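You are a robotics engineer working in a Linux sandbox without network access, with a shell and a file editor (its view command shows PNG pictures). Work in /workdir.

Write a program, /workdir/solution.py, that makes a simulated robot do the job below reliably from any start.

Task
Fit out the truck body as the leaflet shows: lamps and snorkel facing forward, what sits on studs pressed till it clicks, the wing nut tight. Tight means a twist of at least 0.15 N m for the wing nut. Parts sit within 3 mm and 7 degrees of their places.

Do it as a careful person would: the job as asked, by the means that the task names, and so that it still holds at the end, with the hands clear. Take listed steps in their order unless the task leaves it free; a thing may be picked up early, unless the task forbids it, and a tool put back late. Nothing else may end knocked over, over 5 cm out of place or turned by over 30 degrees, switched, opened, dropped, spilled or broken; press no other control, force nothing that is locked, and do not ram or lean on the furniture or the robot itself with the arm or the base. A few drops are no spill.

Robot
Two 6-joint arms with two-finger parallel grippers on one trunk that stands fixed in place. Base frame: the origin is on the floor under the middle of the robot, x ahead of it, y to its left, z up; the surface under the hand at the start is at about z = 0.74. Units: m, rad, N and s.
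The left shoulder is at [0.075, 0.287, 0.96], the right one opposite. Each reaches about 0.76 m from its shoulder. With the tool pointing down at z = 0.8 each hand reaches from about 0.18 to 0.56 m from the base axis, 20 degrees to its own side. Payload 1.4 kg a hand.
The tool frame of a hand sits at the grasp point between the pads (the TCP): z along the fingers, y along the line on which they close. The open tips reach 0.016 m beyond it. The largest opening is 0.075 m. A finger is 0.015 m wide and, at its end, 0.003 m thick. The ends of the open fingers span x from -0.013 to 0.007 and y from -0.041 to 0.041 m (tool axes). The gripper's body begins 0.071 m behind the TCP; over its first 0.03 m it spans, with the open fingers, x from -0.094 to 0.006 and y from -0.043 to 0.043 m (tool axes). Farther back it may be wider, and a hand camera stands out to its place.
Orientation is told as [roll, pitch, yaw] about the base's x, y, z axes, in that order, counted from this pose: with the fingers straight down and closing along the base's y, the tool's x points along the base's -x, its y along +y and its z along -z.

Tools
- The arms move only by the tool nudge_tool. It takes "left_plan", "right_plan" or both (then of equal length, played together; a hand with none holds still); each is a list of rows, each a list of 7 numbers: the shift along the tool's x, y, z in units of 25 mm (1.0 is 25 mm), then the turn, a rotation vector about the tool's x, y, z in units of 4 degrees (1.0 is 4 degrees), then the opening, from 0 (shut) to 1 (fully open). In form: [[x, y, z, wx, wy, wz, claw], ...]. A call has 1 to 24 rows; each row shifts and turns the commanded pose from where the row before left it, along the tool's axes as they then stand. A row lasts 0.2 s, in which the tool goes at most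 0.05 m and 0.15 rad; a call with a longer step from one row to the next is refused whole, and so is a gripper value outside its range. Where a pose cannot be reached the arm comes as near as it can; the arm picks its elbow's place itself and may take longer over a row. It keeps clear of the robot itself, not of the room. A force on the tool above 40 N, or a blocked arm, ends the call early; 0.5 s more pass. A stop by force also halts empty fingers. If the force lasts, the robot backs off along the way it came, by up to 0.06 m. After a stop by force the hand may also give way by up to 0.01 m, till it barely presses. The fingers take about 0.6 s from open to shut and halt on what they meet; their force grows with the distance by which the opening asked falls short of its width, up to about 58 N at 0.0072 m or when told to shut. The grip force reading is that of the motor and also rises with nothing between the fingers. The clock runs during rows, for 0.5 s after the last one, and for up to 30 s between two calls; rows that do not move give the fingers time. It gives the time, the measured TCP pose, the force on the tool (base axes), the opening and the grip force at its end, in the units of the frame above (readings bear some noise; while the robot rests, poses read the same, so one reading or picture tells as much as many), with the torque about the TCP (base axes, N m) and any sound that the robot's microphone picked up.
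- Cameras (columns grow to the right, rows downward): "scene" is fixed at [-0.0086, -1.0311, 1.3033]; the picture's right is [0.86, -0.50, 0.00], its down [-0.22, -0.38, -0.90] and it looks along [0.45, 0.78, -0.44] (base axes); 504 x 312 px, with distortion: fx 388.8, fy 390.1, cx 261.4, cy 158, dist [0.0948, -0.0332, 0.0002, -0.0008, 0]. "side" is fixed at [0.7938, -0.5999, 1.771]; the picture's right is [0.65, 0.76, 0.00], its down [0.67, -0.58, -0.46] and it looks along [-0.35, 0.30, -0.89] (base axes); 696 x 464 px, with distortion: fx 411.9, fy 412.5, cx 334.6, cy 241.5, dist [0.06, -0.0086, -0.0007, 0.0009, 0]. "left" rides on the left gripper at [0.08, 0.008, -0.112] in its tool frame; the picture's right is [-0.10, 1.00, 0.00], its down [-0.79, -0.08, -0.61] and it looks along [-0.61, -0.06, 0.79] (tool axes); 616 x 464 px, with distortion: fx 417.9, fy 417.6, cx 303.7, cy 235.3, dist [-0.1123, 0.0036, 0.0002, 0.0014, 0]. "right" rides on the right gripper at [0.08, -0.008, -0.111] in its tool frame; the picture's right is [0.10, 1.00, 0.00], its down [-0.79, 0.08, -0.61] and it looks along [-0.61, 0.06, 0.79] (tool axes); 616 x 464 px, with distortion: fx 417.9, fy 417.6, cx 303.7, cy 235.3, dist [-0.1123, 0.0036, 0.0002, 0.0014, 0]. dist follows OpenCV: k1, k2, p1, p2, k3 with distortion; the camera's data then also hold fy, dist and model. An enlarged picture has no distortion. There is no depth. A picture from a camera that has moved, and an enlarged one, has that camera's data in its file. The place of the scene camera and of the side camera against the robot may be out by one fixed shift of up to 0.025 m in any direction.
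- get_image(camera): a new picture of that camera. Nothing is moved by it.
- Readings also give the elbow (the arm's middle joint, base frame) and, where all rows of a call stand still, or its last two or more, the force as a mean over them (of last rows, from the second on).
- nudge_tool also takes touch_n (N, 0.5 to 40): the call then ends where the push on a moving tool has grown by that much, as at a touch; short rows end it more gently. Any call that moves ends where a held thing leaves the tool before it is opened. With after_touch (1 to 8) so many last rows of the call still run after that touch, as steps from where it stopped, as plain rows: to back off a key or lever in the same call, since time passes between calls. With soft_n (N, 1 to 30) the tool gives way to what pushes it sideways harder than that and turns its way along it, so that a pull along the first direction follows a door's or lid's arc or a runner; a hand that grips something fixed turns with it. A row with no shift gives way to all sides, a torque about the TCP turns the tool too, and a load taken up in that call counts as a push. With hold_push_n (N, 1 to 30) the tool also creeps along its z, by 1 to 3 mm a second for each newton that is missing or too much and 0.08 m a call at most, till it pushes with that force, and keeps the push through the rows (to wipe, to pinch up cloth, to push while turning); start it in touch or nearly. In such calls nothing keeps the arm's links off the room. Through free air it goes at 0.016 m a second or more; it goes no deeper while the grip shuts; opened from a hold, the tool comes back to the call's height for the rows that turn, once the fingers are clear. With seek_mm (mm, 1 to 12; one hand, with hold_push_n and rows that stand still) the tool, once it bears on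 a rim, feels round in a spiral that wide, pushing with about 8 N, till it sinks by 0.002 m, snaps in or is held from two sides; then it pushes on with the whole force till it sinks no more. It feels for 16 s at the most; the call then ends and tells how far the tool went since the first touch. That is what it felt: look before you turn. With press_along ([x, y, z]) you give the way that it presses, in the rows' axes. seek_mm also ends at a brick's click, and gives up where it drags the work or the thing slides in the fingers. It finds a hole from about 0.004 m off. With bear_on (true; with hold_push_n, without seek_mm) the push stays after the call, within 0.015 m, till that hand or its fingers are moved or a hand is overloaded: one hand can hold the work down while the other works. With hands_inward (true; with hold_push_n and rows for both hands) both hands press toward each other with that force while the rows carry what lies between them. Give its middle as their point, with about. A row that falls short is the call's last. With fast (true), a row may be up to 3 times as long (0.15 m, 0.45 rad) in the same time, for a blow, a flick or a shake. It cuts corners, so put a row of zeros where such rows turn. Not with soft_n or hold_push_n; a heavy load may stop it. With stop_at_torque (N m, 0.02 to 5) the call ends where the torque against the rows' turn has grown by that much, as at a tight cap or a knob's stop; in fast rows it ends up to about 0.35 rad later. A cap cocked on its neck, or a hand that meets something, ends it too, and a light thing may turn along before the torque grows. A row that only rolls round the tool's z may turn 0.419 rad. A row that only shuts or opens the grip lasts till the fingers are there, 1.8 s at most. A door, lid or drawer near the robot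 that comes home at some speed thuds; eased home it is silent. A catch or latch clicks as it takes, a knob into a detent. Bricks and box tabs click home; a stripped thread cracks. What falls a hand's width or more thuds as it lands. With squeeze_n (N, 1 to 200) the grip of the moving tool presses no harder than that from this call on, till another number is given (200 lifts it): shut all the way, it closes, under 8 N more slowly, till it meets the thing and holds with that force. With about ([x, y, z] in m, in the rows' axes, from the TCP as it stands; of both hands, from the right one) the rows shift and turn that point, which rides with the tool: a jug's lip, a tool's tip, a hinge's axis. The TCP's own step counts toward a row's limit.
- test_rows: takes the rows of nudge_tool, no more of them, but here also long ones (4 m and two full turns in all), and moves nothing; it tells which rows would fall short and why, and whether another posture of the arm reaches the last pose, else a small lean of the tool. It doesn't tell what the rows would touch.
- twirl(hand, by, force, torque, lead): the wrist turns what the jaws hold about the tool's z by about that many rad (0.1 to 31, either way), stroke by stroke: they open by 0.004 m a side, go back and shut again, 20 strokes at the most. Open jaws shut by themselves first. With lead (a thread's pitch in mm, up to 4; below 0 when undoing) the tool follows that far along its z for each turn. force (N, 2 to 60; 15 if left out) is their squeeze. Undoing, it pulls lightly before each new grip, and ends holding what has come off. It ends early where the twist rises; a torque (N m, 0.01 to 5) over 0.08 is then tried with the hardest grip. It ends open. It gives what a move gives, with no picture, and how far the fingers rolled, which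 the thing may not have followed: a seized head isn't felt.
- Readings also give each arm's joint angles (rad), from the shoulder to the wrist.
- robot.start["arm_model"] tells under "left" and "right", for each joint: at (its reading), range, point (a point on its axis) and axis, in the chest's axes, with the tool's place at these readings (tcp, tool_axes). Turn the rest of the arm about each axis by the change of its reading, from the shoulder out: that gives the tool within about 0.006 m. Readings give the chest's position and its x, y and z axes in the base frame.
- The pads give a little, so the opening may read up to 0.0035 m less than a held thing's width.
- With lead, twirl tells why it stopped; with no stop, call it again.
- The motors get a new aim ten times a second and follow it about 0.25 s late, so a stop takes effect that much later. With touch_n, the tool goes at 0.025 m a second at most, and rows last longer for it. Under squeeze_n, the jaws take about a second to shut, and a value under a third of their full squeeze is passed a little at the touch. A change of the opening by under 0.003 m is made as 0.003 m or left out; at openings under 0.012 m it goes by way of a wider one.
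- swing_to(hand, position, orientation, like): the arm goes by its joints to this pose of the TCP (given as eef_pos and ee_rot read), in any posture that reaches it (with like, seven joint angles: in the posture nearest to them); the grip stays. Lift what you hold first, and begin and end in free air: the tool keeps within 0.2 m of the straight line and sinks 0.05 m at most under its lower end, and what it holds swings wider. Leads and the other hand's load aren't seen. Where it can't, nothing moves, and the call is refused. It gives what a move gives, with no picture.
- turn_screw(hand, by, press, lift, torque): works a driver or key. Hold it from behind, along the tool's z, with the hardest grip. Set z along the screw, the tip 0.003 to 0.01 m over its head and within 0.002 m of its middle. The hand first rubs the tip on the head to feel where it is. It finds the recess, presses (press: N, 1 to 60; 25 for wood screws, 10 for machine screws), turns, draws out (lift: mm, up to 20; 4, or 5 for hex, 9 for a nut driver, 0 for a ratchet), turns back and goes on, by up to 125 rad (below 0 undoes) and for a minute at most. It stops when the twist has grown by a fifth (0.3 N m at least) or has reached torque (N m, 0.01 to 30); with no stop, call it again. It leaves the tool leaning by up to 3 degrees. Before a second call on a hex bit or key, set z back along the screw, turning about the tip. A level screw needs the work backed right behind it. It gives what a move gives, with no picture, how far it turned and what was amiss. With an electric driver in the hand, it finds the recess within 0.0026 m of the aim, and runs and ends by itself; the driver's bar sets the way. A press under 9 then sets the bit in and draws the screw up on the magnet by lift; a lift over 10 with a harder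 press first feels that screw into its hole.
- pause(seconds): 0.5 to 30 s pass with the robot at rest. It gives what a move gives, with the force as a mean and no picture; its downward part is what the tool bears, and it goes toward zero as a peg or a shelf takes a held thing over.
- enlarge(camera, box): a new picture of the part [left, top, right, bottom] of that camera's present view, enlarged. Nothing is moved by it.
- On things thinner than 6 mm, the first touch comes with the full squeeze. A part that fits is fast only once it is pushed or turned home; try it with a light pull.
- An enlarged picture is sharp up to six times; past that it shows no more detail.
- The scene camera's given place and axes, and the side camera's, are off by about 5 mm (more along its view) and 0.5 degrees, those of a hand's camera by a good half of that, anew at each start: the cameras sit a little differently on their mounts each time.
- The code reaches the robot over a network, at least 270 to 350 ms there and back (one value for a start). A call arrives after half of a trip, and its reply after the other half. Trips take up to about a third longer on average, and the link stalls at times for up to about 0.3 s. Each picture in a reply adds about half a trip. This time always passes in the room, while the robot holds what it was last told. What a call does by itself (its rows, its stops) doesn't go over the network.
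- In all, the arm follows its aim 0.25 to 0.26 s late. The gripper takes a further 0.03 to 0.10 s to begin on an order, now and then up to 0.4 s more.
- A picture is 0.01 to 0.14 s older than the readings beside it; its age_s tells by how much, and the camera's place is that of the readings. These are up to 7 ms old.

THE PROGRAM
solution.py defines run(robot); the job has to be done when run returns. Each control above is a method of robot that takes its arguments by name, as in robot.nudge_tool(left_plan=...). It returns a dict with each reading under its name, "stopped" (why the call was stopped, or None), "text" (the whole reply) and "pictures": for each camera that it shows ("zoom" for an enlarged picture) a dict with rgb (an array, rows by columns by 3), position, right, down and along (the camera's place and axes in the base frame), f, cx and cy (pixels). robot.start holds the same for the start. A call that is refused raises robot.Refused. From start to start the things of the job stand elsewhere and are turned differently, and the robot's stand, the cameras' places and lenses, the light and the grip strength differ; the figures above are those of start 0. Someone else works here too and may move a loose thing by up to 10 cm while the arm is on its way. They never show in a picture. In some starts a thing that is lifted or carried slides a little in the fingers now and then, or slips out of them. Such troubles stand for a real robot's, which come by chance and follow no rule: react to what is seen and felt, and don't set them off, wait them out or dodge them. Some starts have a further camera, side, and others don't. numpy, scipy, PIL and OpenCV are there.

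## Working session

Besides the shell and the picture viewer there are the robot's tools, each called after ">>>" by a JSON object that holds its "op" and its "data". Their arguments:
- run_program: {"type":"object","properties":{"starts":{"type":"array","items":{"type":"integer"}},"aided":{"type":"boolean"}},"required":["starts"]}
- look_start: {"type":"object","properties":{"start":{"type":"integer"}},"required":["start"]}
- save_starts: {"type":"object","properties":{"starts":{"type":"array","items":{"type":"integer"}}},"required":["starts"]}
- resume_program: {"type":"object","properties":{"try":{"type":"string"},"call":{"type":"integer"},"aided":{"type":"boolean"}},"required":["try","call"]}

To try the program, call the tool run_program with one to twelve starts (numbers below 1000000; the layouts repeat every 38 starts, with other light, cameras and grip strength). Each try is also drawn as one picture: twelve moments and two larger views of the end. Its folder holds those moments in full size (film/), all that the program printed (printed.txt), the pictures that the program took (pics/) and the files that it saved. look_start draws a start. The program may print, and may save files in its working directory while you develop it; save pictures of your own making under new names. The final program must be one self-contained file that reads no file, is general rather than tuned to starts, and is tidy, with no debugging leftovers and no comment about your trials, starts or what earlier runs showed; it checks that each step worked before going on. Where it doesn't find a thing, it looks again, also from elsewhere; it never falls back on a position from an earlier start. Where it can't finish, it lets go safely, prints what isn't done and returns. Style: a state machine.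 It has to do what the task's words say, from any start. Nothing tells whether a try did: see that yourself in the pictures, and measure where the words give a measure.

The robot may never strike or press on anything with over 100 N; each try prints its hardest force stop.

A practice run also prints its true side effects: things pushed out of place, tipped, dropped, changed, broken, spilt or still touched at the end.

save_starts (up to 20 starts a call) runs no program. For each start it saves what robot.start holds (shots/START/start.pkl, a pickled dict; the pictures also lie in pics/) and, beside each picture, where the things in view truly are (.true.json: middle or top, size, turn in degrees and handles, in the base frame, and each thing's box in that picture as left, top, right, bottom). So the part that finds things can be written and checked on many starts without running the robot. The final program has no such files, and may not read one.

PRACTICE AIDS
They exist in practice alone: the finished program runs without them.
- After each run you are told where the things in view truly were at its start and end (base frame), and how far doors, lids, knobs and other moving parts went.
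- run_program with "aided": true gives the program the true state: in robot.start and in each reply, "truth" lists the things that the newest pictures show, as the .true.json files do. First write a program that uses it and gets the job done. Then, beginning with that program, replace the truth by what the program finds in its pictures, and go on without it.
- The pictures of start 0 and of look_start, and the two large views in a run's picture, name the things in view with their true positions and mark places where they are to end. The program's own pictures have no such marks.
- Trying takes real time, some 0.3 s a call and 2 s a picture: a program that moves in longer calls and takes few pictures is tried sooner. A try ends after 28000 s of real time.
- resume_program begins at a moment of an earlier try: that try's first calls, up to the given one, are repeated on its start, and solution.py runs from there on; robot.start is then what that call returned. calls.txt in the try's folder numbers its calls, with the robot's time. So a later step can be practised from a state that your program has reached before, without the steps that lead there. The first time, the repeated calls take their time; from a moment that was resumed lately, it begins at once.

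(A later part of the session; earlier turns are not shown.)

```bash
cd /workdir; cat src/g_motion.py src/i_plan.py
```

```text
# ---------------------------------------------------------------- moving the soft arms

LEVERS = np.array([0.45, 0.45, 0.4, 0.24, 0.17, 0.08])  # about how far each joint is from the fingertips
SCATTER = spread_of(0.55, 0.1)  # of what the tool makes of a command
SHY_BALLS = np.vstack([hand_balls(0.05)[:-len(PALM_BALLS):5] + (0, 0, 0, 0.008), PALM_BALLS[:-4] + (0, 0, 0, 0.022)])
SUBSETS = np.array(list(itertools.product((0, 1), repeat=6)))[1:]


class Trouble(Exception):
    """A step did not go as planned."""


class Astray(Trouble):
    def __init__(self, thing):
        super().__init__(f'the {thing.name} is not where it was')
        self.thing = thing


def yardstick(tool, points, weights=np.eye(3), tilt=0.012):
    """Rows that turn a small step of the tool into the weighted lengths by which it misses at some points."""
    rotation = tool[:3, :3]
    rows = [weights @ np.c_[rotation, -skew(point - tool[:3, 3]) @ rotation] / np.sqrt(len(points)) for point in points]
    return np.vstack(rows + [np.c_[np.zeros((3, 3)), tilt * rotation]])


def shyness(tools):
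    """How much further than it insists the robot is from its own body, at some tool poses as read."""
    return clearance(placed(tools, SHY_BALLS), [(KINDS['stand'].solid, np.eye(4))], 0)


def eased(rows):
    """Shares of a way that starts and ends gently, for a way that would take so many rows at an even pace."""
    count = 2 + int(1.3 * rows)
    return (1 - np.cos(np.pi * np.arange(1, count + 1) / count))[:, None] / 2


class Driver:
    """Carries out motions, keeping the world up to date."""

    def __init__(self, robot, world):
        self.robot, self.world, self.reply, self.clicks = robot, world, robot.start, 0

    def call(self, control, **arguments):
        try:
            self.reply = getattr(self.robot, control)(**arguments)
        except self.robot.Refused as refusal:
            raise Trouble(f'{control} was refused: {refusal}')
        self.world.note(self.reply)
        self.clicks += sum(line.count('snap') + line.count('click') for line in self.reply['text'].splitlines() if line.startswith('heard'))
        trace(self, control, arguments)  # dev
        return self.reply

    def picture(self, camera, around=None, radius=0.0):
        """A view from a camera, enlarged about a point if one is given; None if that point is not in its picture."""
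        if around is None:
            view = camera.view(self.robot.get_image(camera=camera.name)['pictures'][camera.name])
        else:
            point = carry(inv(camera.pose), around)
            centre = camera.pixels(point)
            if point[2] < 0.03 or (centre < 0).any() or (centre > camera.size).any():
                return None
            half = camera.size / 2 * np.clip(2 * radius * camera.lens['f'] / point[2] / camera.size[1], 1 / 6, 1)
            centre = centre.clip(half, camera.size - half)
            box = [float(value) for value in (*(centre - half), *(centre + half))]
            view = camera.view(self.robot.enlarge(camera=camera.name, box=box)['pictures']['zoom'])
        self.world.expose(view)
        return view

    def anchor(self, arm):
        """Gives the arm a known aim again. Only in free air."""
        if arm.adrift:
            arm.aim, arm.adrift = arm.q + arm.leads(arm.q, 0), False
            tool = forward(arm.hand, arm.aim)
            self.call('swing_to', hand=arm.hand, position=tool[:3, 3].tolist(), orientation=Rotation.from_matrix(tool[:3, :3] @ DOWN).as_euler('xyz').tolist())

    def play(self, arm, aims, **options):
        """Sends the joints' aims as rows, one for every 0.2 s. False if the arm was stopped on the way."""
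        rows = []
        for aim in aims:
            whole = step_of(inv(forward(arm.hand, arm.aim)) @ forward(arm.hand, aim))
            between = forward(arm.hand, np.linspace(arm.aim, aim, 2 + int(max(norm(whole[:3]) / 0.04, norm(whole[3:]) / 0.12))))
            rows += [np.r_[step_of(inv(a) @ b) / np.repeat((0.025, 4 * DEG), 3), arm.opening / OPEN] for a, b in zip(between, between[1:])]
            arm.aim = aim
        for first in range(0, len(rows), 24):
            if self.call('nudge_tool', **{arm.hand + '_plan': np.array(rows[first:first + 24]).tolist()}, **options)['stopped']:
                arm.aim, arm.adrift = arm.q, True
                return False
        return True

    def bear(self, arm, aims):
        if not self.play(arm, aims):
            raise Trouble(f'the {arm.hand} arm was stopped')

    def grip(self, arm, opening):
        rows = 1 + int(abs(opening - arm.width) / 0.025)
        arm.opening = min(opening, OPEN)
        self.play(arm, [arm.aim] * (rows + 1))

    def move(self, arm, postures, free=True):
        """Goes through closely spaced postures. Each aim leads its joint by the friction, and ends where the joint is at ease."""
        at, ways, aims = arm.q, np.zeros(6), []
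        for q in postures:
            at, ways = q, np.where(np.abs(q - at) > 1e-5, np.sign(q - at), ways)
            aims.append(q + arm.leads(q, ways))
        self.bear(arm, aims + [aims[-1], aims[-1], at + arm.leads(at, 0)])
        if free:
            arm.learn(at, ways)

    def follow(self, arm, postures, pace=0.025):
        """Goes through postures, halting at each."""
        path = [arm.q]
        for q in postures:
            step = q - path[-1]
            path += list(path[-1] + eased(np.abs(step * np.maximum(LEVERS, 0.2)).max() / pace) * step * (np.abs(step) > 0.002))
        self.move(arm, path[1:])

    def glide(self, arm, *tools, pace=0.012, free=True):
        """Takes the tool along straight lines through some poses."""
        path, at = [arm.q], arm.pose
        for tool in tools:
            step = np.r_[tool[:3, 3] - at[:3, 3], vector_of(tool[:3, :3] @ at[:3, :3].T)]
            postures, margins = arm.posture(displaced(at, eased(max(norm(step[:3]), 0.2 * norm(step[3:])) / pace) * step))
            if margins[-1] < -0.03:
                raise Trouble(f'the {arm.hand} arm cannot reach that far')
            path += list(np.where(np.abs(postures - path[-1]).max(0) > 0.002, postures, path[-1]))
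            at = tool
        self.move(arm, path[1:], free)

    def trim(self, arm, goal, rows):
        """One small step toward a tool pose, by only those joints that are worth their scatter."""
        wanted, steering = rows @ step_of(inv(arm.pose) @ goal), jacobian(arm.hand, arm.q)
        slopes = rows @ steering
        used, scatter = slopes * SUBSETS[:, None], np.linalg.solve(steering, np.sqrt(SCATTER))
        normal = np.swapaxes(used, 1, 2) @ used + np.diag((0.07 * norm(slopes, axis=0)) ** 2 + 1e-9)
        steps = np.linalg.solve(normal, (wanted @ used)[..., None])[..., 0]
        strays = 0.7 * ((used @ scatter) ** 2).sum((1, 2)) + 0.3 * ((used * norm(scatter, axis=1)) ** 2).sum((1, 2))
        step, before = steps[(((steps @ slopes.T - wanted) ** 2).sum(1) + 0.3 * strays).argmin()], arm.q
        self.move(arm, [arm.q + step])
        log('    trim', norm(wanted) / MM, (step / MM).round(), ((arm.q - before) / MM).round())  # dev

    def settle(self, arm, goal, rows, within, tries=8):
        """Trims till the tool is near enough to a pose by a yardstick, and tells how near it is."""
        for attempt in range(tries + 1):
            miss = norm(rows @ step_of(inv(arm.pose) @ goal))
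            if miss < within * (1 + attempt / tries) or attempt == tries:
                log('  settled', attempt, miss / MM)  # dev
                if miss > within + 5 * MM:
                    raise Trouble(f'the {arm.hand} arm does not get where it should')
                return miss
            self.trim(arm, goal, rows)

    def offsets(self, arm, force, point, torque=np.zeros(3)):
        """How far the joints' aims must lead for the tool to put a force and a torque on something at a point."""
        tool = arm.pose
        wrench = np.r_[force @ tool[:3, :3], (torque + np.cross(point - tool[:3, 3], force)) @ tool[:3, :3]]
        return jacobian(arm.hand, arm.q).T @ wrench / STIFFNESS

    # -------- ways through free air

    def bulk(self, arm):
        """Balls in the tool's axes for the hand and for what it carries."""
        carried = [placed(inv(arm.pose) @ thing.pose, thing.solid.balls) for thing in self.world.things if thing.rides_on(arm)]
        return np.vstack([hand_balls(max(arm.width, arm.opening))] + carried)

    def other(self, arm):
        return next(one for one in self.world.arms.values() if one is not arm)

    def elbow_room(self, arm, postures, balls):
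        """The clearance from the other arm in each of a stack of postures."""
        mine = np.concatenate([placed(arm.tool(postures), balls[::5]), link_balls(arm.hand, postures)], 1)
        theirs = self.other(arm).balls()[::-2]
        apart = cdist(mine[..., :3].reshape(-1, 3), theirs[:, :3]) - theirs[:, 3]
        return (apart.min(1).reshape(mine.shape[:2]) - mine[..., 3]).min(1) - 0.03

    def room(self, arm, postures, balls, obstacles, others=True):
        """The clearance of the tool's balls and of the arm's links in each of a stack of postures."""
        least = np.min([clearance(placed(arm.tool(postures), balls), obstacles), clearance(link_balls(arm.hand, postures), obstacles[:-1]),
                        shyness(forward(arm.hand, postures)) + 0.012], 0)
        return np.minimum(least, self.elbow_room(arm, postures, balls)) if others else least

    def route(self, arm, goal):
        """Postures that lead to a goal posture through free air, or None."""
        balls, obstacles = self.bulk(arm), self.world.obstacles(arm)
        ends = np.array([arm.q, goal])
        tight = self.room(arm, ends, balls, obstacles)
        random = np.random.default_rng(0)
        tools = np.repeat(arm.tool(ends), 40, 0)
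        inward = (SHOULDERS[arm.hand] - tools[:, :3, 3]) * (1, 1, 0)
        tools[:, :3, 3] += random.uniform(0.02, 0.22, (80, 1)) * Z + random.uniform(-0.15, 0.5, (80, 1)) * inward + random.normal(0, 0.02, (80, 3))
        lifted = backward(arm.hand, tools)[0]
        mixed = ends[0] + random.uniform(0, 1, (60, 1)) * (ends[1] - ends[0]) + random.normal((0, -0.35, -0.1, 0, 0, 0), 0.3, (60, 6))
        nodes = np.vstack([lifted, mixed]).clip(LOWEST + 0.06, HIGHEST - 0.06)
        nodes = np.vstack([ends, nodes[self.room(arm, nodes, balls, obstacles) > 0.03]])
        lengths = cdist(nodes * LEVERS, nodes * LEVERS) + 0.06
        checked = set()
        for _ in range(250):
            before = dijkstra(lengths, indices=0, return_predecessors=True)[1]
            if before[1] < 0:
                return None
            way = [1]
            while way[0]:
                way.insert(0, before[way[0]])
            fresh = [pair for pair in zip(way, way[1:]) if pair not in checked]
            if not fresh:
                return nodes[way[1:]]
            a, b = fresh[0]
            line = np.linspace(nodes[a], nodes[b], 3 + int(lengths[a, b] / 0.012))
            needed = np.minimum((0.7 * tight.clip(None, 0.04) - 0.001 + 0.25 * cdist(line * LEVERS, ends * LEVERS)).min(1), 0.022)
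            if (self.room(arm, line, balls, obstacles) < needed).any():
                lengths[a, b] = lengths[b, a] = 0
            checked.add((a, b))
        return None

    def parking(self, arm):
        return np.array([np.sign(SHOULDERS[arm.hand][1]) * 0.9, -0.2, 1.6, 1.2, np.pi / 2, 0])

    def travel(self, arm, goal):
        """Takes an arm to a posture, with the other one out of its way."""
        other = self.other(arm)
        way = self.route(arm, goal) if self.elbow_room(arm, goal[None], self.bulk(arm))[0] > 0.035 else None
        if way is None and norm(other.q - self.parking(other)) > 0.2:
            self.anchor(other)
            aside = self.route(other, self.parking(other))
            if aside is not None:
                self.follow(other, aside)
            way = self.route(arm, goal)
        if way is None:
            raise Trouble(f'no free way for the {arm.hand} arm')
        self.anchor(arm)
        self.follow(arm, way, 0.03 if arm.held is None else 0.022)


# ---------------------------------------------------------------- choosing hands, grasps and ways round

BACK_OFF = 0.04
REGRASP = 1.5  # what it costs to put a thing down and take it anew


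@dataclasses.dataclass
class Move:
    """A thing, as turned by one of its twins, is taken to a place: on its base, or on the table if there is none."""
    thing: Thing
    twin: np.ndarray
    arm: Arm
    grasp: Grasp
    place: np.ndarray
    base: Thing = None


def lean(tools):
    return np.arccos(np.clip(-tools[..., 2, 2], -1, 1))


def strain(arm, tools, rise, fine):
    """What it costs an arm to work at each of some tool poses: infinite where it cannot get there, back off and rise."""
    costs = np.full(len(tools), np.inf)
    rough, margins = backward(arm.hand, tools)
    near = np.flatnonzero(margins > -0.25)
    if len(near):
        at = displaced(tools[near], -arm.errors @ arm.effects(rough[near])[1])
        postures, margins = backward(arm.hand, np.stack([at, at @ shift(-0.025 * Z), shift(rise * Z) @ at], 1))
        margins = (margins + (0, 0.03, 0.03)).min(1)
        good = (margins > 0.06) & (np.abs(postures - postures[:, :1]).max((1, 2)) < 0.6)
        costs[near] = np.where(good, np.clip(1.3 - margins / 0.2, 0, None), np.inf)
        shy = shyness(at[good])
        costs[near[good]] += np.where(shy > 0, np.clip(1.5 - shy / 0.01, 0, None), np.inf)
        if fine:  # a stretched arm is unsteady, and a wrist far from over the work gives way to a push
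            points, axes, _ = chain(arm.hand, postures[:, 0])
            levers = np.abs(np.cross(axes[:, 3:5], at[:, None, :3, 3] - points[:, 3:5])[..., 2]).max(1)
            costs[near] += (0.5 / np.maximum(postures[:, 0, 2] - BEND, 0.1)) ** 2 + np.clip((levers - 0.14) / 0.04, 0, None)
    return costs + (lean(tools) / ((45 if fine else 70) * DEG)) ** 2


def tightness(sweeps, places, obstacles):
    """What it costs to squeeze the hand in between other things."""
    room = clearance(placed(places, sweeps) * (1, 1, 1, 1.1), obstacles, TABLE_Z + 0.2 * MM, 0.003)
    return np.where(room > 0.6 * MM, 1 - room / 0.003, np.inf)


class Planner:
    def __init__(self, world):
        self.world, self.arms, self.random = world, list(world.arms.values()), np.random.default_rng(0)
        self.shunned = []   # arms and tool poses at which something went wrong
        self.reserved = []  # solids and poses where nothing may be put down

    def efforts(self, grasps, places, obstacles, entry=None):
        """For each arm and grasp, the least cost of taking or leaving a thing at one of some poses, and which pose that is."""
        tools = (places[:, None] @ grasps.tools).reshape(-1, 4, 4)
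        lowest = np.array([(grasps.sweeps @ np.float32([*place[2, :3], -1])).min(1) + place[2, 3] for place in places]).ravel()
        costs, which = np.full((len(self.arms), len(tools)), np.inf), np.flatnonzero((lean(tools) < 75 * DEG) & (lowest > TABLE_Z))
        for row, arm in zip(costs, self.arms):
            row[which] = strain(arm, tools[which], 0.015 + (entry or 0) * MM, entry is not None)
        which = np.flatnonzero(np.isfinite(costs).any(0))
        if len(which):
            costs[:, which] += tightness(grasps.sweeps[which % len(grasps)], places[which // len(grasps)], obstacles)
        for row, arm in zip(costs, self.arms):
            which = np.flatnonzero(np.isfinite(row))
            if len(which):
                row[which[clearance(link_balls(arm.hand, backward(arm.hand, tools[which])[0]), obstacles[:-1]) < 0.012]] = np.inf
        for arm, tool in self.shunned:
            costs[self.arms.index(arm)] += 1.5 * np.exp(-(((tools - tool) / (0.6, 0.6, 0.6, 0.03)) ** 2).sum((1, 2)))
        costs = costs.reshape(len(self.arms), len(places), len(grasps))
        return costs.min(1), costs.argmin(1)

    def table(self):
        """The table's axes, and the corners of the part of it on which things have been seen to stand."""
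        axes = self.world.grid.pose if self.world.grid else np.eye(4)
        feet = [carry(inv(axes) @ thing.home, thing.solid.corners[(thing.solid.corners @ thing.home[2, :3]).argsort()[:8]]) for thing in self.world.things]
        return axes, np.vstack(feet).min(0)[:2], np.vstack(feet).max(0)[:2]

    def free_places(self, thing, count, near=None):
        """Poses at which a thing could lie free on the table, anywhere or close to some others, and what their narrowness costs."""
        solid, (axes, low, high) = thing.solid, self.table()
        if near is None:
            spots = carry(axes, np.c_[self.random.uniform(low, high, (12 * count, 2)), np.zeros(12 * count)])
            rests = [thing.kind.rests[k] for k in self.random.integers(len(thing.kind.rests), size=len(spots))]
            rotations = turns(2, self.random.uniform(0, 2 * np.pi, len(spots))) @ rests
        else:
            near = near[self.random.integers(len(near), size=4 * count)]
            spots = near[:, :3, :3] @ solid.middle + near[:, :3, 3] + self.random.normal(0, 0.035, (len(near), 3))
            rotations = turns(2, self.random.normal(0, 0.3, len(near))) @ near[:, :3, :3]
        places = np.array([resting(solid, rotation, spot) for rotation, spot in zip(rotations, spots)])
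        balls = placed(places, solid.balls)
        flat = carry(inv(axes), balls[..., :3])[..., :2]
        reach = cdist(spots[:, :2], [shoulder[:2] for shoulder in SHOULDERS.values()]).min(1)
        room = clearance(balls, self.world.obstacles(thing) + self.reserved, 0, 0.035)
        good = np.flatnonzero(((flat > low) & (flat < high)).all((1, 2)) & (reach > 0.17) & (reach < 0.58) & (room > 0.014))[:count]
        return places[good], 1 - room[good] / 0.035

    def route(self, things, goals, base=None):
        """The first move of the easiest way to get one of some like things to one of some poses, and its cost."""
        kind, holding = things[0].kind, things[0].kind.grasps.costs
        ends = goals if base is None else base.pose @ goals
        final, goal = self.efforts(kind.grasps, ends, self.world.obstacles(*[thing for thing in things if thing.parent is not None]),
                                   kind.entry if base else None)
        takings, twins = map(np.array, zip(*[self.efforts(kind.grasps, thing.pose @ kind.twins, self.world.obstacles(thing), None if thing.parent is None else kind.entry)
                                             for thing in things]))
        leavings, places, further = [final], [None], np.zeros(1)
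        totals = (takings + holding + final)[None]
        for count in (60, 30, 30, 60, 30):
            if totals.min() < REGRASP + final.min() + 1 or not np.isfinite(final.min() + takings.min()):
                break
            best = np.argsort(totals.min((1, 2, 3))[1:])[:5] + 1
            best = [places[k] for k in best if np.isfinite(totals[k].min())]
            for place, narrow in zip(*self.free_places(things[0], count, np.array(best) if count < 60 and best else None)):
                leavings.append(self.efforts(kind.grasps, place[None], self.world.obstacles(things[0]))[0] + narrow / 4)
                places.append(place)
            hops = np.array([(leaving + holding + np.array(leavings)).min((1, 2)) for leaving in leavings]) + REGRASP
            further = dijkstra(hops, indices=0)
            totals = takings + holding + (np.array(leavings) + further[:, None, None])[:, None]
        where, which, arm, grasp = np.unravel_index(totals.argmin(), totals.shape)
        log('PLAN', things[0].name, 'direct', totals[0].min(), 'best', totals.min(), 'further', further[where], 'take', takings.min(), 'final', final.min(), len(places))  # dev
        if not np.isfinite(totals.min()):
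            raise Trouble(f'no way to move the {things[0].name} was found')
        twin = kind.twins[twins[which, arm, grasp]]
        return Move(things[which], twin, self.arms[arm], kind.grasps[grasp], *((places[where], None) if where else (goals[goal[arm, grasp]], base)))

    def aside(self, thing):
        """A move that takes a thing off the reserved part of the table."""
        kind = thing.kind
        taking, twins = self.efforts(kind.grasps, thing.pose @ kind.twins, self.world.obstacles(thing))
        places, narrow = self.free_places(thing, 90)
        totals = np.array([taking + kind.grasps.costs + self.efforts(kind.grasps, place[None], self.world.obstacles(thing))[0] for place in places])
        totals += (narrow + 2 * norm(places[:, :3, 3] - thing.pose[:3, 3], axis=1))[:, None, None]
        if not np.isfinite(totals.min(initial=np.inf)):
            raise Trouble(f'no free place for the {thing.name} was found')
        where, arm, grasp = np.unravel_index(totals.argmin(), totals.shape)
        return Move(thing, kind.twins[twins[arm, grasp]], self.arms[arm], kind.grasps[grasp], places[where])

    def way_out(self, arm, pinch):
        """A place on the table for what a hand holds, as it now lies in the fingers."""
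        thing, grasps = arm.held, Grasps([Grasp(pinch, inv(arm.held.local))])
        places, narrow = self.free_places(thing, 300)
        costs = narrow + [self.efforts(grasps, place[None], self.world.obstacles(thing))[0][self.arms.index(arm), 0] for place in places]
        if not np.isfinite(costs.min(initial=np.inf)):
            raise Trouble(f'no free place for the {thing.name} was found')
        return places[costs.argmin()]

    def poke(self, thing):
        """The arm, and its tool's pose on a thing, with which to press it home."""
        pokes = thing.kind.pokes
        costs = self.efforts(pokes, thing.pose[None], self.world.obstacles(), 0)[0] + lean(pokes.tools) / (20 * DEG)
        if not np.isfinite(costs.min()):
            raise Trouble(f'the {thing.name} cannot be pressed')
        arm, which = np.unravel_index(costs.argmin(), costs.shape)
        return self.arms[arm], pokes.tools[which]
```

```bash
cd /workdir; cat src/j_hands.py src/k_job.py
```

```text
# ---------------------------------------------------------------- taking, leaving and fitting things

TOUCH = 3.0   # N, with which a thing is set down or slid about
PRESS = 24.0  # N, with which it is pressed home
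LONGEST_LEAD = 0.097  # an arm that trails its command by more counts as blocked


class Handler:
    def __init__(self, surveyor):
        self.surveyor, self.driver, self.world, self.random = surveyor, surveyor.driver, surveyor.world, surveyor.random

    def go(self, arm, *tools):
        """Travels to the first of some tool poses that is within reach."""
        postures, margins = arm.posture(np.array(tools))
        good = np.flatnonzero((margins > 0.03) | (margins == margins.max()) & (margins > 0))
        if not len(good):
            raise Trouble(f'the {arm.hand} arm cannot reach there')
        self.driver.travel(arm, postures[good[0]])

    def watch(self, arm, things, around=None, radius=0.0):
        return self.surveyor.look(self.world.cameras[arm.hand], things, around, radius)

    def sees(self, arm, thing, leeway=None):
        """Whether the hand's camera shows a thing where it should be, or within some leeway (mm, degrees). None if it is hidden."""
        things = [thing] + ([thing.parent] if isinstance(thing.parent, Thing) else [])
        seen = self.watch(arm, things, thing.middle, max(1.5 * thing.solid.radius, 0.03)).get(thing)
        if seen is False and leeway is not None:
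            self.world.doubt(thing, spread_about(thing.pose, thing.middle, *leeway))
            seen = self.watch(arm, things, thing.middle, 1.5 * thing.solid.radius + 0.02).get(thing)
        return seen

    def confirm(self, arm, thing, leeway=((3, 3, 0.5), (1, 1, 8))):
        if self.sees(arm, thing, leeway) is False:
            raise Astray(thing)

    def opening_for(self, thing, grasp):
        """As wide as the neighbours allow."""
        widers = np.array([6, 9, 13, 18, 24]) * MM
        rooms = clearance(placed(thing.pose, np.array([grasp.sweep(wider) for wider in widers])), self.world.obstacles(), TABLE_Z - MM, 0.01)
        return np.clip(grasp.width + widers[(rooms + 0.05 * widers).argmax()], 0.013, OPEN)

    def take(self, arm, thing, grasp):
        """Shuts the fingers on a thing."""
        def goal(back):
            return thing.pose @ grasp.tool @ shift(-back * Z)
        log('TAKE', thing.name, arm.hand, grasp.pinch.point, grasp.pinch.axis, 'lean', lean(goal(0)) / DEG, 'q', arm.posture(goal(0))[0])  # dev
        self.driver.grip(arm, self.opening_for(thing, grasp))
        self.go(arm, goal(BACK_OFF))
        self.watch(arm, self.world.things)
        self.confirm(arm, thing)
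        for back, within in ((0.017, 1.5 * MM), (0, 0.8 * MM)):
            self.driver.glide(arm, goal(back))
            self.confirm(arm, thing)
            self.driver.settle(arm, goal(back), yardstick(arm.pose, [carry(arm.pose, 0.012 * Z)], tilt=0.02), within, 5)
        self.driver.grip(arm, 0)
        log('  shut', arm.width / MM, 'of', grasp.width / MM, self.driver.reply[arm.hand + '_finger_force'], step_of(inv(goal(0)) @ arm.pose) * UNITS)  # dev
        if not -min(4.5 * MM, 0.7 * grasp.width) < arm.width - grasp.width < 3 * MM:
            self.world.doubt(thing, lying_spread(thing.solid, thing.pose, 5, 10))
            raise Trouble(f'the fingers missed the {thing.name}')
        self.world.hand_over(thing, arm)
        arm.held, arm.hold = thing, arm.width

    def lift(self, arm, grasp, height):
        """Lifts what the fingers have shut on, and sees how it lies in them."""
        thing = arm.held
        about = adjoint(inv(thing.local) @ shift(carry(thing.local, np.multiply(grasp.pinch.point, MM))))
        self.world.doubt(thing, about @ spread_of((0.5, 3, 0.5), (3, 2, 3)) @ about.T)
        self.world.fuse(arm, thing, inv(grasp.tool), inv(about @ spread_of((100, 0.4, 100), (4, 90, 4)) @ about.T))
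        self.driver.glide(arm, shift(height * Z) @ arm.pose, free=False)
        self.check_hold(arm)
        log('  in hand', step_of(thing.local @ grasp.tool) * UNITS, np.sqrt(np.diag(self.world.spread_between(arm, thing))) * UNITS)  # dev

    def check_hold(self, arm):
        if arm.emptied or self.sees(arm, arm.held, (3, 8)) is False:
            raise Trouble(f'the {arm.held.name} is not in the fingers as it should be')

    def release(self, arm, parent):
        thing, arm.held = arm.held, None
        self.world.hand_over(thing, parent)
        self.driver.grip(arm, max(arm.width + 8 * MM, 0.013))
        self.world.doubt(thing, spread_of(1.2, 1.5))
        self.driver.glide(arm, arm.pose @ shift(-BACK_OFF * Z), free=False)

    def bearings(self, arm, point):
        """How a point on the hand moves for a turn of the shoulder that lowers it, of the trunk, and of the wrist as it slides on."""
        points, axes, _ = chain(arm.hand, arm.q)
        ways = np.cross(axes, point - points)
        wrist = np.sign(ways[3, 2])
        return ways[1], ways[0], wrist * (ways[3] - ways[1] * ways[3, 2] / ways[1, 2]), wrist

    def land(self, arm, point, drop, force=TOUCH):
        """Lowers a point on the hand by the shoulder till it bears on something."""
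        shoulder = np.eye(6)[1]
        start = arm.q + arm.leads(arm.q, shoulder)
        touch = start - shoulder * max(drop, 0) / self.bearings(arm, point)[0][2]
        push = self.driver.offsets(arm, -force * Z, point)
        self.driver.bear(arm, [start, touch] + [touch + share * push for share in (0.25, 0.5, 0.75, 1, 1)])

    def ease(self, arm):
        """Takes all force off what the hand touches."""
        self.driver.play(arm, np.linspace(arm.aim, arm.q + arm.leads(arm.q, 0), 3)[1:])

    def put_down(self, arm, place):
        thing = arm.held

        def goal(height):
            return shift(height * Z) @ place @ inv(thing.local)
        log('PUT', thing.name, place[:3, 3], 'lean', lean(goal(0)) / DEG)  # dev
        self.go(arm, goal(0.04), goal(0.02))
        self.watch(arm, self.world.things)
        self.sees(arm, thing, (4, 12))
        if arm.emptied:
            raise Trouble(f'the {thing.name} has slipped out of the fingers')
        self.driver.glide(arm, goal(0.005))
        corners = carry(thing.pose, thing.solid.corners)
        self.driver.settle(arm, goal(0.005), yardstick(arm.pose, [corners.mean(0)], 0.3 * np.eye(3), 0.05), 1.2 * MM, 3)
        corners = carry(thing.pose, thing.solid.corners)
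        self.land(arm, carry(arm.pose, 0.01 * Z), corners[:, 2].min() - TABLE_Z, 2)
        log('  landed', (carry(thing.pose, thing.solid.corners)[:, 2].min() - TABLE_Z) / MM, step_of(inv(place) @ thing.pose) * UNITS)  # dev
        self.ease(arm)
        self.release(arm, None)
        self.world.lay(thing)
        self.confirm(arm, thing, ((5, 5, 0.3), (1, 1, 12)))

    def retreat(self, arm):
        """Gets a hand out into free air. What has slipped from it is lost."""
        if arm.held is not None and arm.emptied:
            self.world.lose(arm.held)
            arm.held = None
        if self.driver.room(arm, arm.q[None], self.driver.bulk(arm), self.world.obstacles(arm), False)[0] < 0.01:
            self.ease(arm)
            if arm.held is None and arm.opening == 0:
                self.driver.grip(arm, max(arm.width + 8 * MM, 0.013))
            ways = [shift(0.025 * Z) @ arm.pose, arm.pose @ shift(-0.03 * Z)]
            self.driver.glide(arm, ways[arm.held is None], free=False)

    # -------- on the truck

    def pegs(self, thing):
        return carry(thing.pose, MM * np.array([(x, y, 0) for x, y in thing.kind.pegs]))

    def study(self, arm):
        """Looks closely at the held thing and at what is on the truck."""
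        thing, truck = arm.held, self.world.named('truck')[0]
        things = [one for one in self.world.things if one is thing or one.rides_on(truck)]
        middle = carry(thing.pose, thing.solid.middle * (1, 1, 0.3))
        if self.watch(arm, things, middle, max(1.4 * thing.solid.radius, 0.05)).get(thing) is False:
            self.check_hold(arm)

    def approach(self, arm, base, seat):
        thing = arm.held
        tool = base.pose @ shift(thing.kind.entry * MM * Z) @ seat @ inv(thing.local)
        self.go(arm, *[shift(height * Z) @ tool for height in (0.04, 0.03, 0.02, 0.012)])
        self.world.doubt(thing, spread_of(0.3, 0.5))
        seen = self.watch(arm, self.world.things)
        if seen.get(self.world.named('truck')[0]) is False:
            raise Astray(self.world.named('truck')[0])
        self.check_hold(arm)

    def hover(self, arm, base, seat, short, above=3.5 * MM):
        """Brings the held thing to where the shoulder alone will lower it onto its studs, or some way short of them."""
        thing = arm.held
        for attempt in range(4):
            down, _, onward, _ = self.bearings(arm, self.pegs(thing).mean(0))
            way = down / down[2]
            goal = shift(above * way - short * unit(onward)) @ base.pose @ shift(thing.kind.entry * MM * Z) @ seat @ inv(thing.local)
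            rows = yardstick(arm.pose, self.pegs(thing), np.eye(3) - np.outer(way, Z) + 0.2 * np.outer(Z, Z), 0.025)
            miss = norm(rows @ step_of(inv(arm.pose) @ goal))
            log('  hover', miss / MM, step_of(inv(base.pose @ seat) @ thing.pose) * UNITS, np.sqrt(np.diag(self.world.spread_between(base, thing))) * UNITS)  # dev
            if attempt and miss < (0.6 + 0.3 * attempt) * MM:
                return
            if gap(arm.pose, goal)[0] > 6 * MM and attempt < 2:
                self.driver.glide(arm, goal)
            else:
                self.driver.settle(arm, goal, rows, 0.6 * MM, 5)
            self.study(arm)

    def feel(self, arm, centre, reach):
        """Sweeps the held thing from side to side on top of its studs, creeping on. True once it has dropped onto them or is held by them."""
        point = first = self.pegs(arm.held).mean(0)
        drag, urge, swing, caught = 0.35 * TOUCH, 0.014, reach + 1.5 * MM, 0
        for side in SIDES * 6:
            _, sideways, onward, wrist = self.bearings(arm, point)
            across, q = side * unit(sideways), arm.q.copy()
            q[0] += side * ((centre - point) @ across + swing) / norm(sideways)
            q[3] += wrist * urge
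            lead = self.driver.offsets(arm, drag * across, point).clip((-1, -1, -1, -1, -0.015, -0.01), (1, 1, 1, 1, 0.015, 0.01))
            aim = q + arm.leads(q, np.array([side, 1, 0, 0, 0, 0])) + lead + self.driver.offsets(arm, -TOUCH * Z, point)
            self.driver.bear(arm, [arm.aim + share * (aim - arm.aim) for share in (0.6, 0.75, 0.9, 1)])
            before, point = point, self.pegs(arm.held).mean(0)
            log('   feel', (point - centre) @ unit(sideways) / MM, (point - centre) @ unit(onward) / MM, 'drag', drag, 'urge', urge / MM, 'sunk', (first - point)[2] / MM)  # dev
            caught = (caught + 1) * (drag > 0.65 * TOUCH and (point - before) @ across < 5 * MM)
            if first[2] - point[2] > 2.8 * MM or caught == 3:
                return True
            if (point - centre) @ unit(onward) > reach or abs((point - centre) @ across) > swing + 4 * MM:
                break
            drag = np.clip(drag + 0.1 * (swing - (point - centre) @ across) / MM, 0, 0.8 * TOUCH)
            urge = np.clip(urge + 0.8 * (0.8 * MM - (point - before) @ unit(onward)) / norm(onward), -0.02, 0.06)
        return False

    def press(self, arm, point):
        """Pushes straight down on a point, harder and harder till there is a click, and eases off again."""
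        rest, each = arm.q + arm.leads(arm.q, np.eye(6)[1]), self.driver.offsets(arm, -Z, point)
        forces = np.linspace(0, 1.35 * PRESS, 60)
        leads = norm(forward(arm.hand, rest + forces[:, None] * each)[:, :3, 3] - arm.read[:3, 3], axis=1)
        most, clicks = np.interp(LONGEST_LEAD, leads, forces), self.driver.clicks
        for forces in ((0.25, 0.5, 0.7, 0.85, 1, 1), (1.1, 1.2, 1.35, 1.35)):
            going = self.driver.play(arm, [rest + min(share * PRESS, most) * each for share in forces])
            log('  press', min(forces[-1] * PRESS, most), 'F', arm.force, 'clicks', self.driver.clicks - clicks)  # dev
            if self.driver.clicks > clicks or not going or most <= PRESS:
                break
        self.driver.play(arm, np.linspace(arm.aim, rest, 5)[1:])
        self.ease(arm)
        return self.driver.clicks > clicks

    def sink(self, arm, base, seat):
        """Lowers a thing that has found its holder or post to the bottom."""
        thing = arm.held
        for _ in range(4):
            height = (inv(base.pose @ seat) @ thing.pose)[2, 3]
            log('  sink', height / MM)  # dev
            if height < 2 * MM:
                return True
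            if height > 6 * MM:
                self.driver.glide(arm, shift(-(height - 3 * MM) * Z) @ arm.pose, pace=0.006, free=False)
            self.land(arm, self.pegs(thing).mean(0), min(height, 4 * MM))
        return False

    def enter(self, arm, base, seat, attempt):
        """Sets the held thing on its studs, or in its holder, once. False if it stayed on top."""
        thing, entry = arm.held, arm.held.kind.entry * MM

        def height():
            return (inv(base.pose @ seat) @ thing.pose)[2, 3]
        self.hover(arm, base, seat, (0, 1, 2, 0, 3, -1)[attempt % 6] * MM)
        self.land(arm, self.pegs(thing).mean(0), height() - entry)
        log('  landed', step_of(inv(base.pose @ seat) @ thing.pose) * UNITS, 'F', arm.force)  # dev
        return height() < entry - 3.2 * MM or self.feel(arm, (base.pose @ seat)[:3, 3], (2.5 + 0.3 * attempt) * MM) or height() < entry - 2.4 * MM

    def withdraw(self, arm, base, seat):
        rise = (arm.held.kind.entry + 7) * MM - (inv(base.pose @ seat) @ arm.held.pose)[2, 3]
        self.ease(arm)
        self.driver.glide(arm, shift(max(rise, 5 * MM) * Z) @ arm.pose, free=False)
        self.world.doubt(arm.held, spread_of(0.3, 0.7))
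        self.study(arm)

    def poke(self, arm, thing, tool):
        """Presses a thing that sits on its studs home with the shut fingertips. True if it clicks."""
        def goal(height):
            return shift(height * Z) @ thing.pose @ tool
        log('POKE', thing.name, arm.hand, 'lean', lean(goal(0)) / DEG)  # dev
        self.driver.grip(arm, 0)
        self.go(arm, goal(0.03), goal(0.02))
        self.watch(arm, self.world.things)
        self.driver.glide(arm, goal(0.005))
        self.sees(arm, thing)
        tip = carry(arm.pose, 0.016 * Z)
        self.driver.settle(arm, goal(0.004), yardstick(arm.pose, [tip], np.diag((1, 1, 0.2))), 1.0 * MM, 5)
        self.land(arm, carry(arm.pose, 0.016 * Z), (arm.pose - goal(0))[2, 3] + MM)
        clicked = self.press(arm, carry(arm.pose, 0.016 * Z))
        self.world.doubt(thing, spread_of(1, 1))
        self.driver.glide(arm, shift(0.025 * Z) @ arm.pose, free=False)
        return clicked


# ---------------------------------------------------------------- the job, as a state machine: each state returns the next

class Job:
    def __init__(self, robot, world):
        self.world, self.driver = world, Driver(robot, world)
        self.surveyor, self.planner = Surveyor(self.driver), Planner(world)
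        self.hands = Handler(self.surveyor)
        self.fitted, self.failures = {}, collections.Counter()
        self.step = self.move = self.aim = None
        self.clicked = False

    def run(self, state):
        while state is not None:
            try:
                state = state()
            except Trouble as trouble:
                log('TROUBLE', state.__name__, trouble)  # dev
                self.failures[self.step] += 1
                if self.aim is not None and not isinstance(trouble, Astray):
                    self.planner.shunned.append((self.move.arm, self.aim @ self.move.grasp.tool))
                self.aim = None
                if isinstance(trouble, Astray):
                    self.world.lose(trouble.thing)
                state = self.recover if self.failures[self.step] < 8 else None

    def survey(self):
        self.surveyor.survey()
        return self.choose

    def choose(self):
        keep(self)  # dev
        left = [step for step in JOB if step not in self.fitted and self.failures[step] < 3 and step.name != 'nut']
        if not left:
            return None
        self.step = left[0]
        things = [thing for thing in self.world.named(self.step.name) if thing not in self.fitted.values()]
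        if not things:
            raise Trouble(f'no {self.step.name} was found')
        self.move = self.planner.route(things, seats_of(self.step), self.world.named(self.step.base)[0])
        return self.fetch

    def fetch(self):
        move = self.move
        rise = 0.02 + (move.thing.parent is not None) * move.thing.kind.entry * MM
        self.world.relabel(move.thing, move.twin)
        self.aim = move.thing.pose
        self.hands.take(move.arm, move.thing, move.grasp)
        self.hands.lift(move.arm, move.grasp, rise)
        return self.put_down if move.base is None else self.fit

    def put_down(self):
        self.aim = self.move.place
        self.hands.put_down(self.move.arm, self.move.place)
        return self.choose

    def fit(self):
        arm, thing, base, seat = self.move.arm, self.move.thing, self.move.base, self.move.place
        log('FIT', thing.name, arm.hand, 'lean', lean(base.pose @ seat @ inv(thing.local)) / DEG, 'q', arm.posture(base.pose @ seat @ inv(thing.local))[0])  # dev
        self.aim, self.clicked, presses = base.pose @ seat, False, 0
        self.hands.approach(arm, base, seat)
        for attempt in range(8):
            if self.hands.enter(arm, base, seat, attempt):
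                if thing.name == 'rack':
                    break
                if thing.kind.crown is None:
                    if self.hands.sink(arm, base, seat):
                        break
                else:
                    self.clicked, presses = self.hands.press(arm, self.hands.pegs(thing).mean(0)), presses + 1
                    if self.clicked or presses == 3:
                        break
            self.hands.withdraw(arm, base, seat)
        else:
            raise Trouble(f'the {thing.name} did not go into its place')
        log('ENTERED', thing.name, attempt)  # dev
        self.hands.ease(arm)
        self.hands.release(arm, base)
        return self.check

    def check(self):
        arm, thing, base, seat = self.move.arm, self.move.thing, self.move.base, self.move.place
        seen = self.hands.sees(arm, thing, (2, 4))
        log('LEFT', thing.name, seen, self.clicked, step_of(inv(seat) @ thing.local) * UNITS, truly(thing))  # dev
        self.aim = None
        for _ in range(3):
            if thing.kind.crown is None or self.clicked:
                break
            presser, tool = self.planner.poke(thing)
            self.clicked = self.hands.poke(presser, thing, tool)
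            self.planner.shunned.append((presser, thing.pose @ tool))
            seen = self.hands.sees(presser, thing, (2, 4))
            log('LEFT', thing.name, seen, self.clicked, step_of(inv(seat) @ thing.local) * UNITS, truly(thing))  # dev
        if thing.kind.crown is not None and not self.clicked:
            raise Trouble(f'the {thing.name} did not click')
        self.world.fuse(base, thing, seat, inv(spread_of(0.6, 0.5)))
        self.fitted[self.step] = thing
        return self.choose

    def recover(self):
        for arm in self.world.arms.values():
            self.hands.retreat(arm)
            if arm.held is not None:
                self.hands.put_down(arm, self.planner.way_out(arm, self.move.grasp.pinch))
        return self.search

    def search(self):
        if self.surveyor.missing():
            self.surveyor.search()
        return self.choose


def run(robot):
    job = Job(robot, World(robot.start))
    job.run(job.survey)
```

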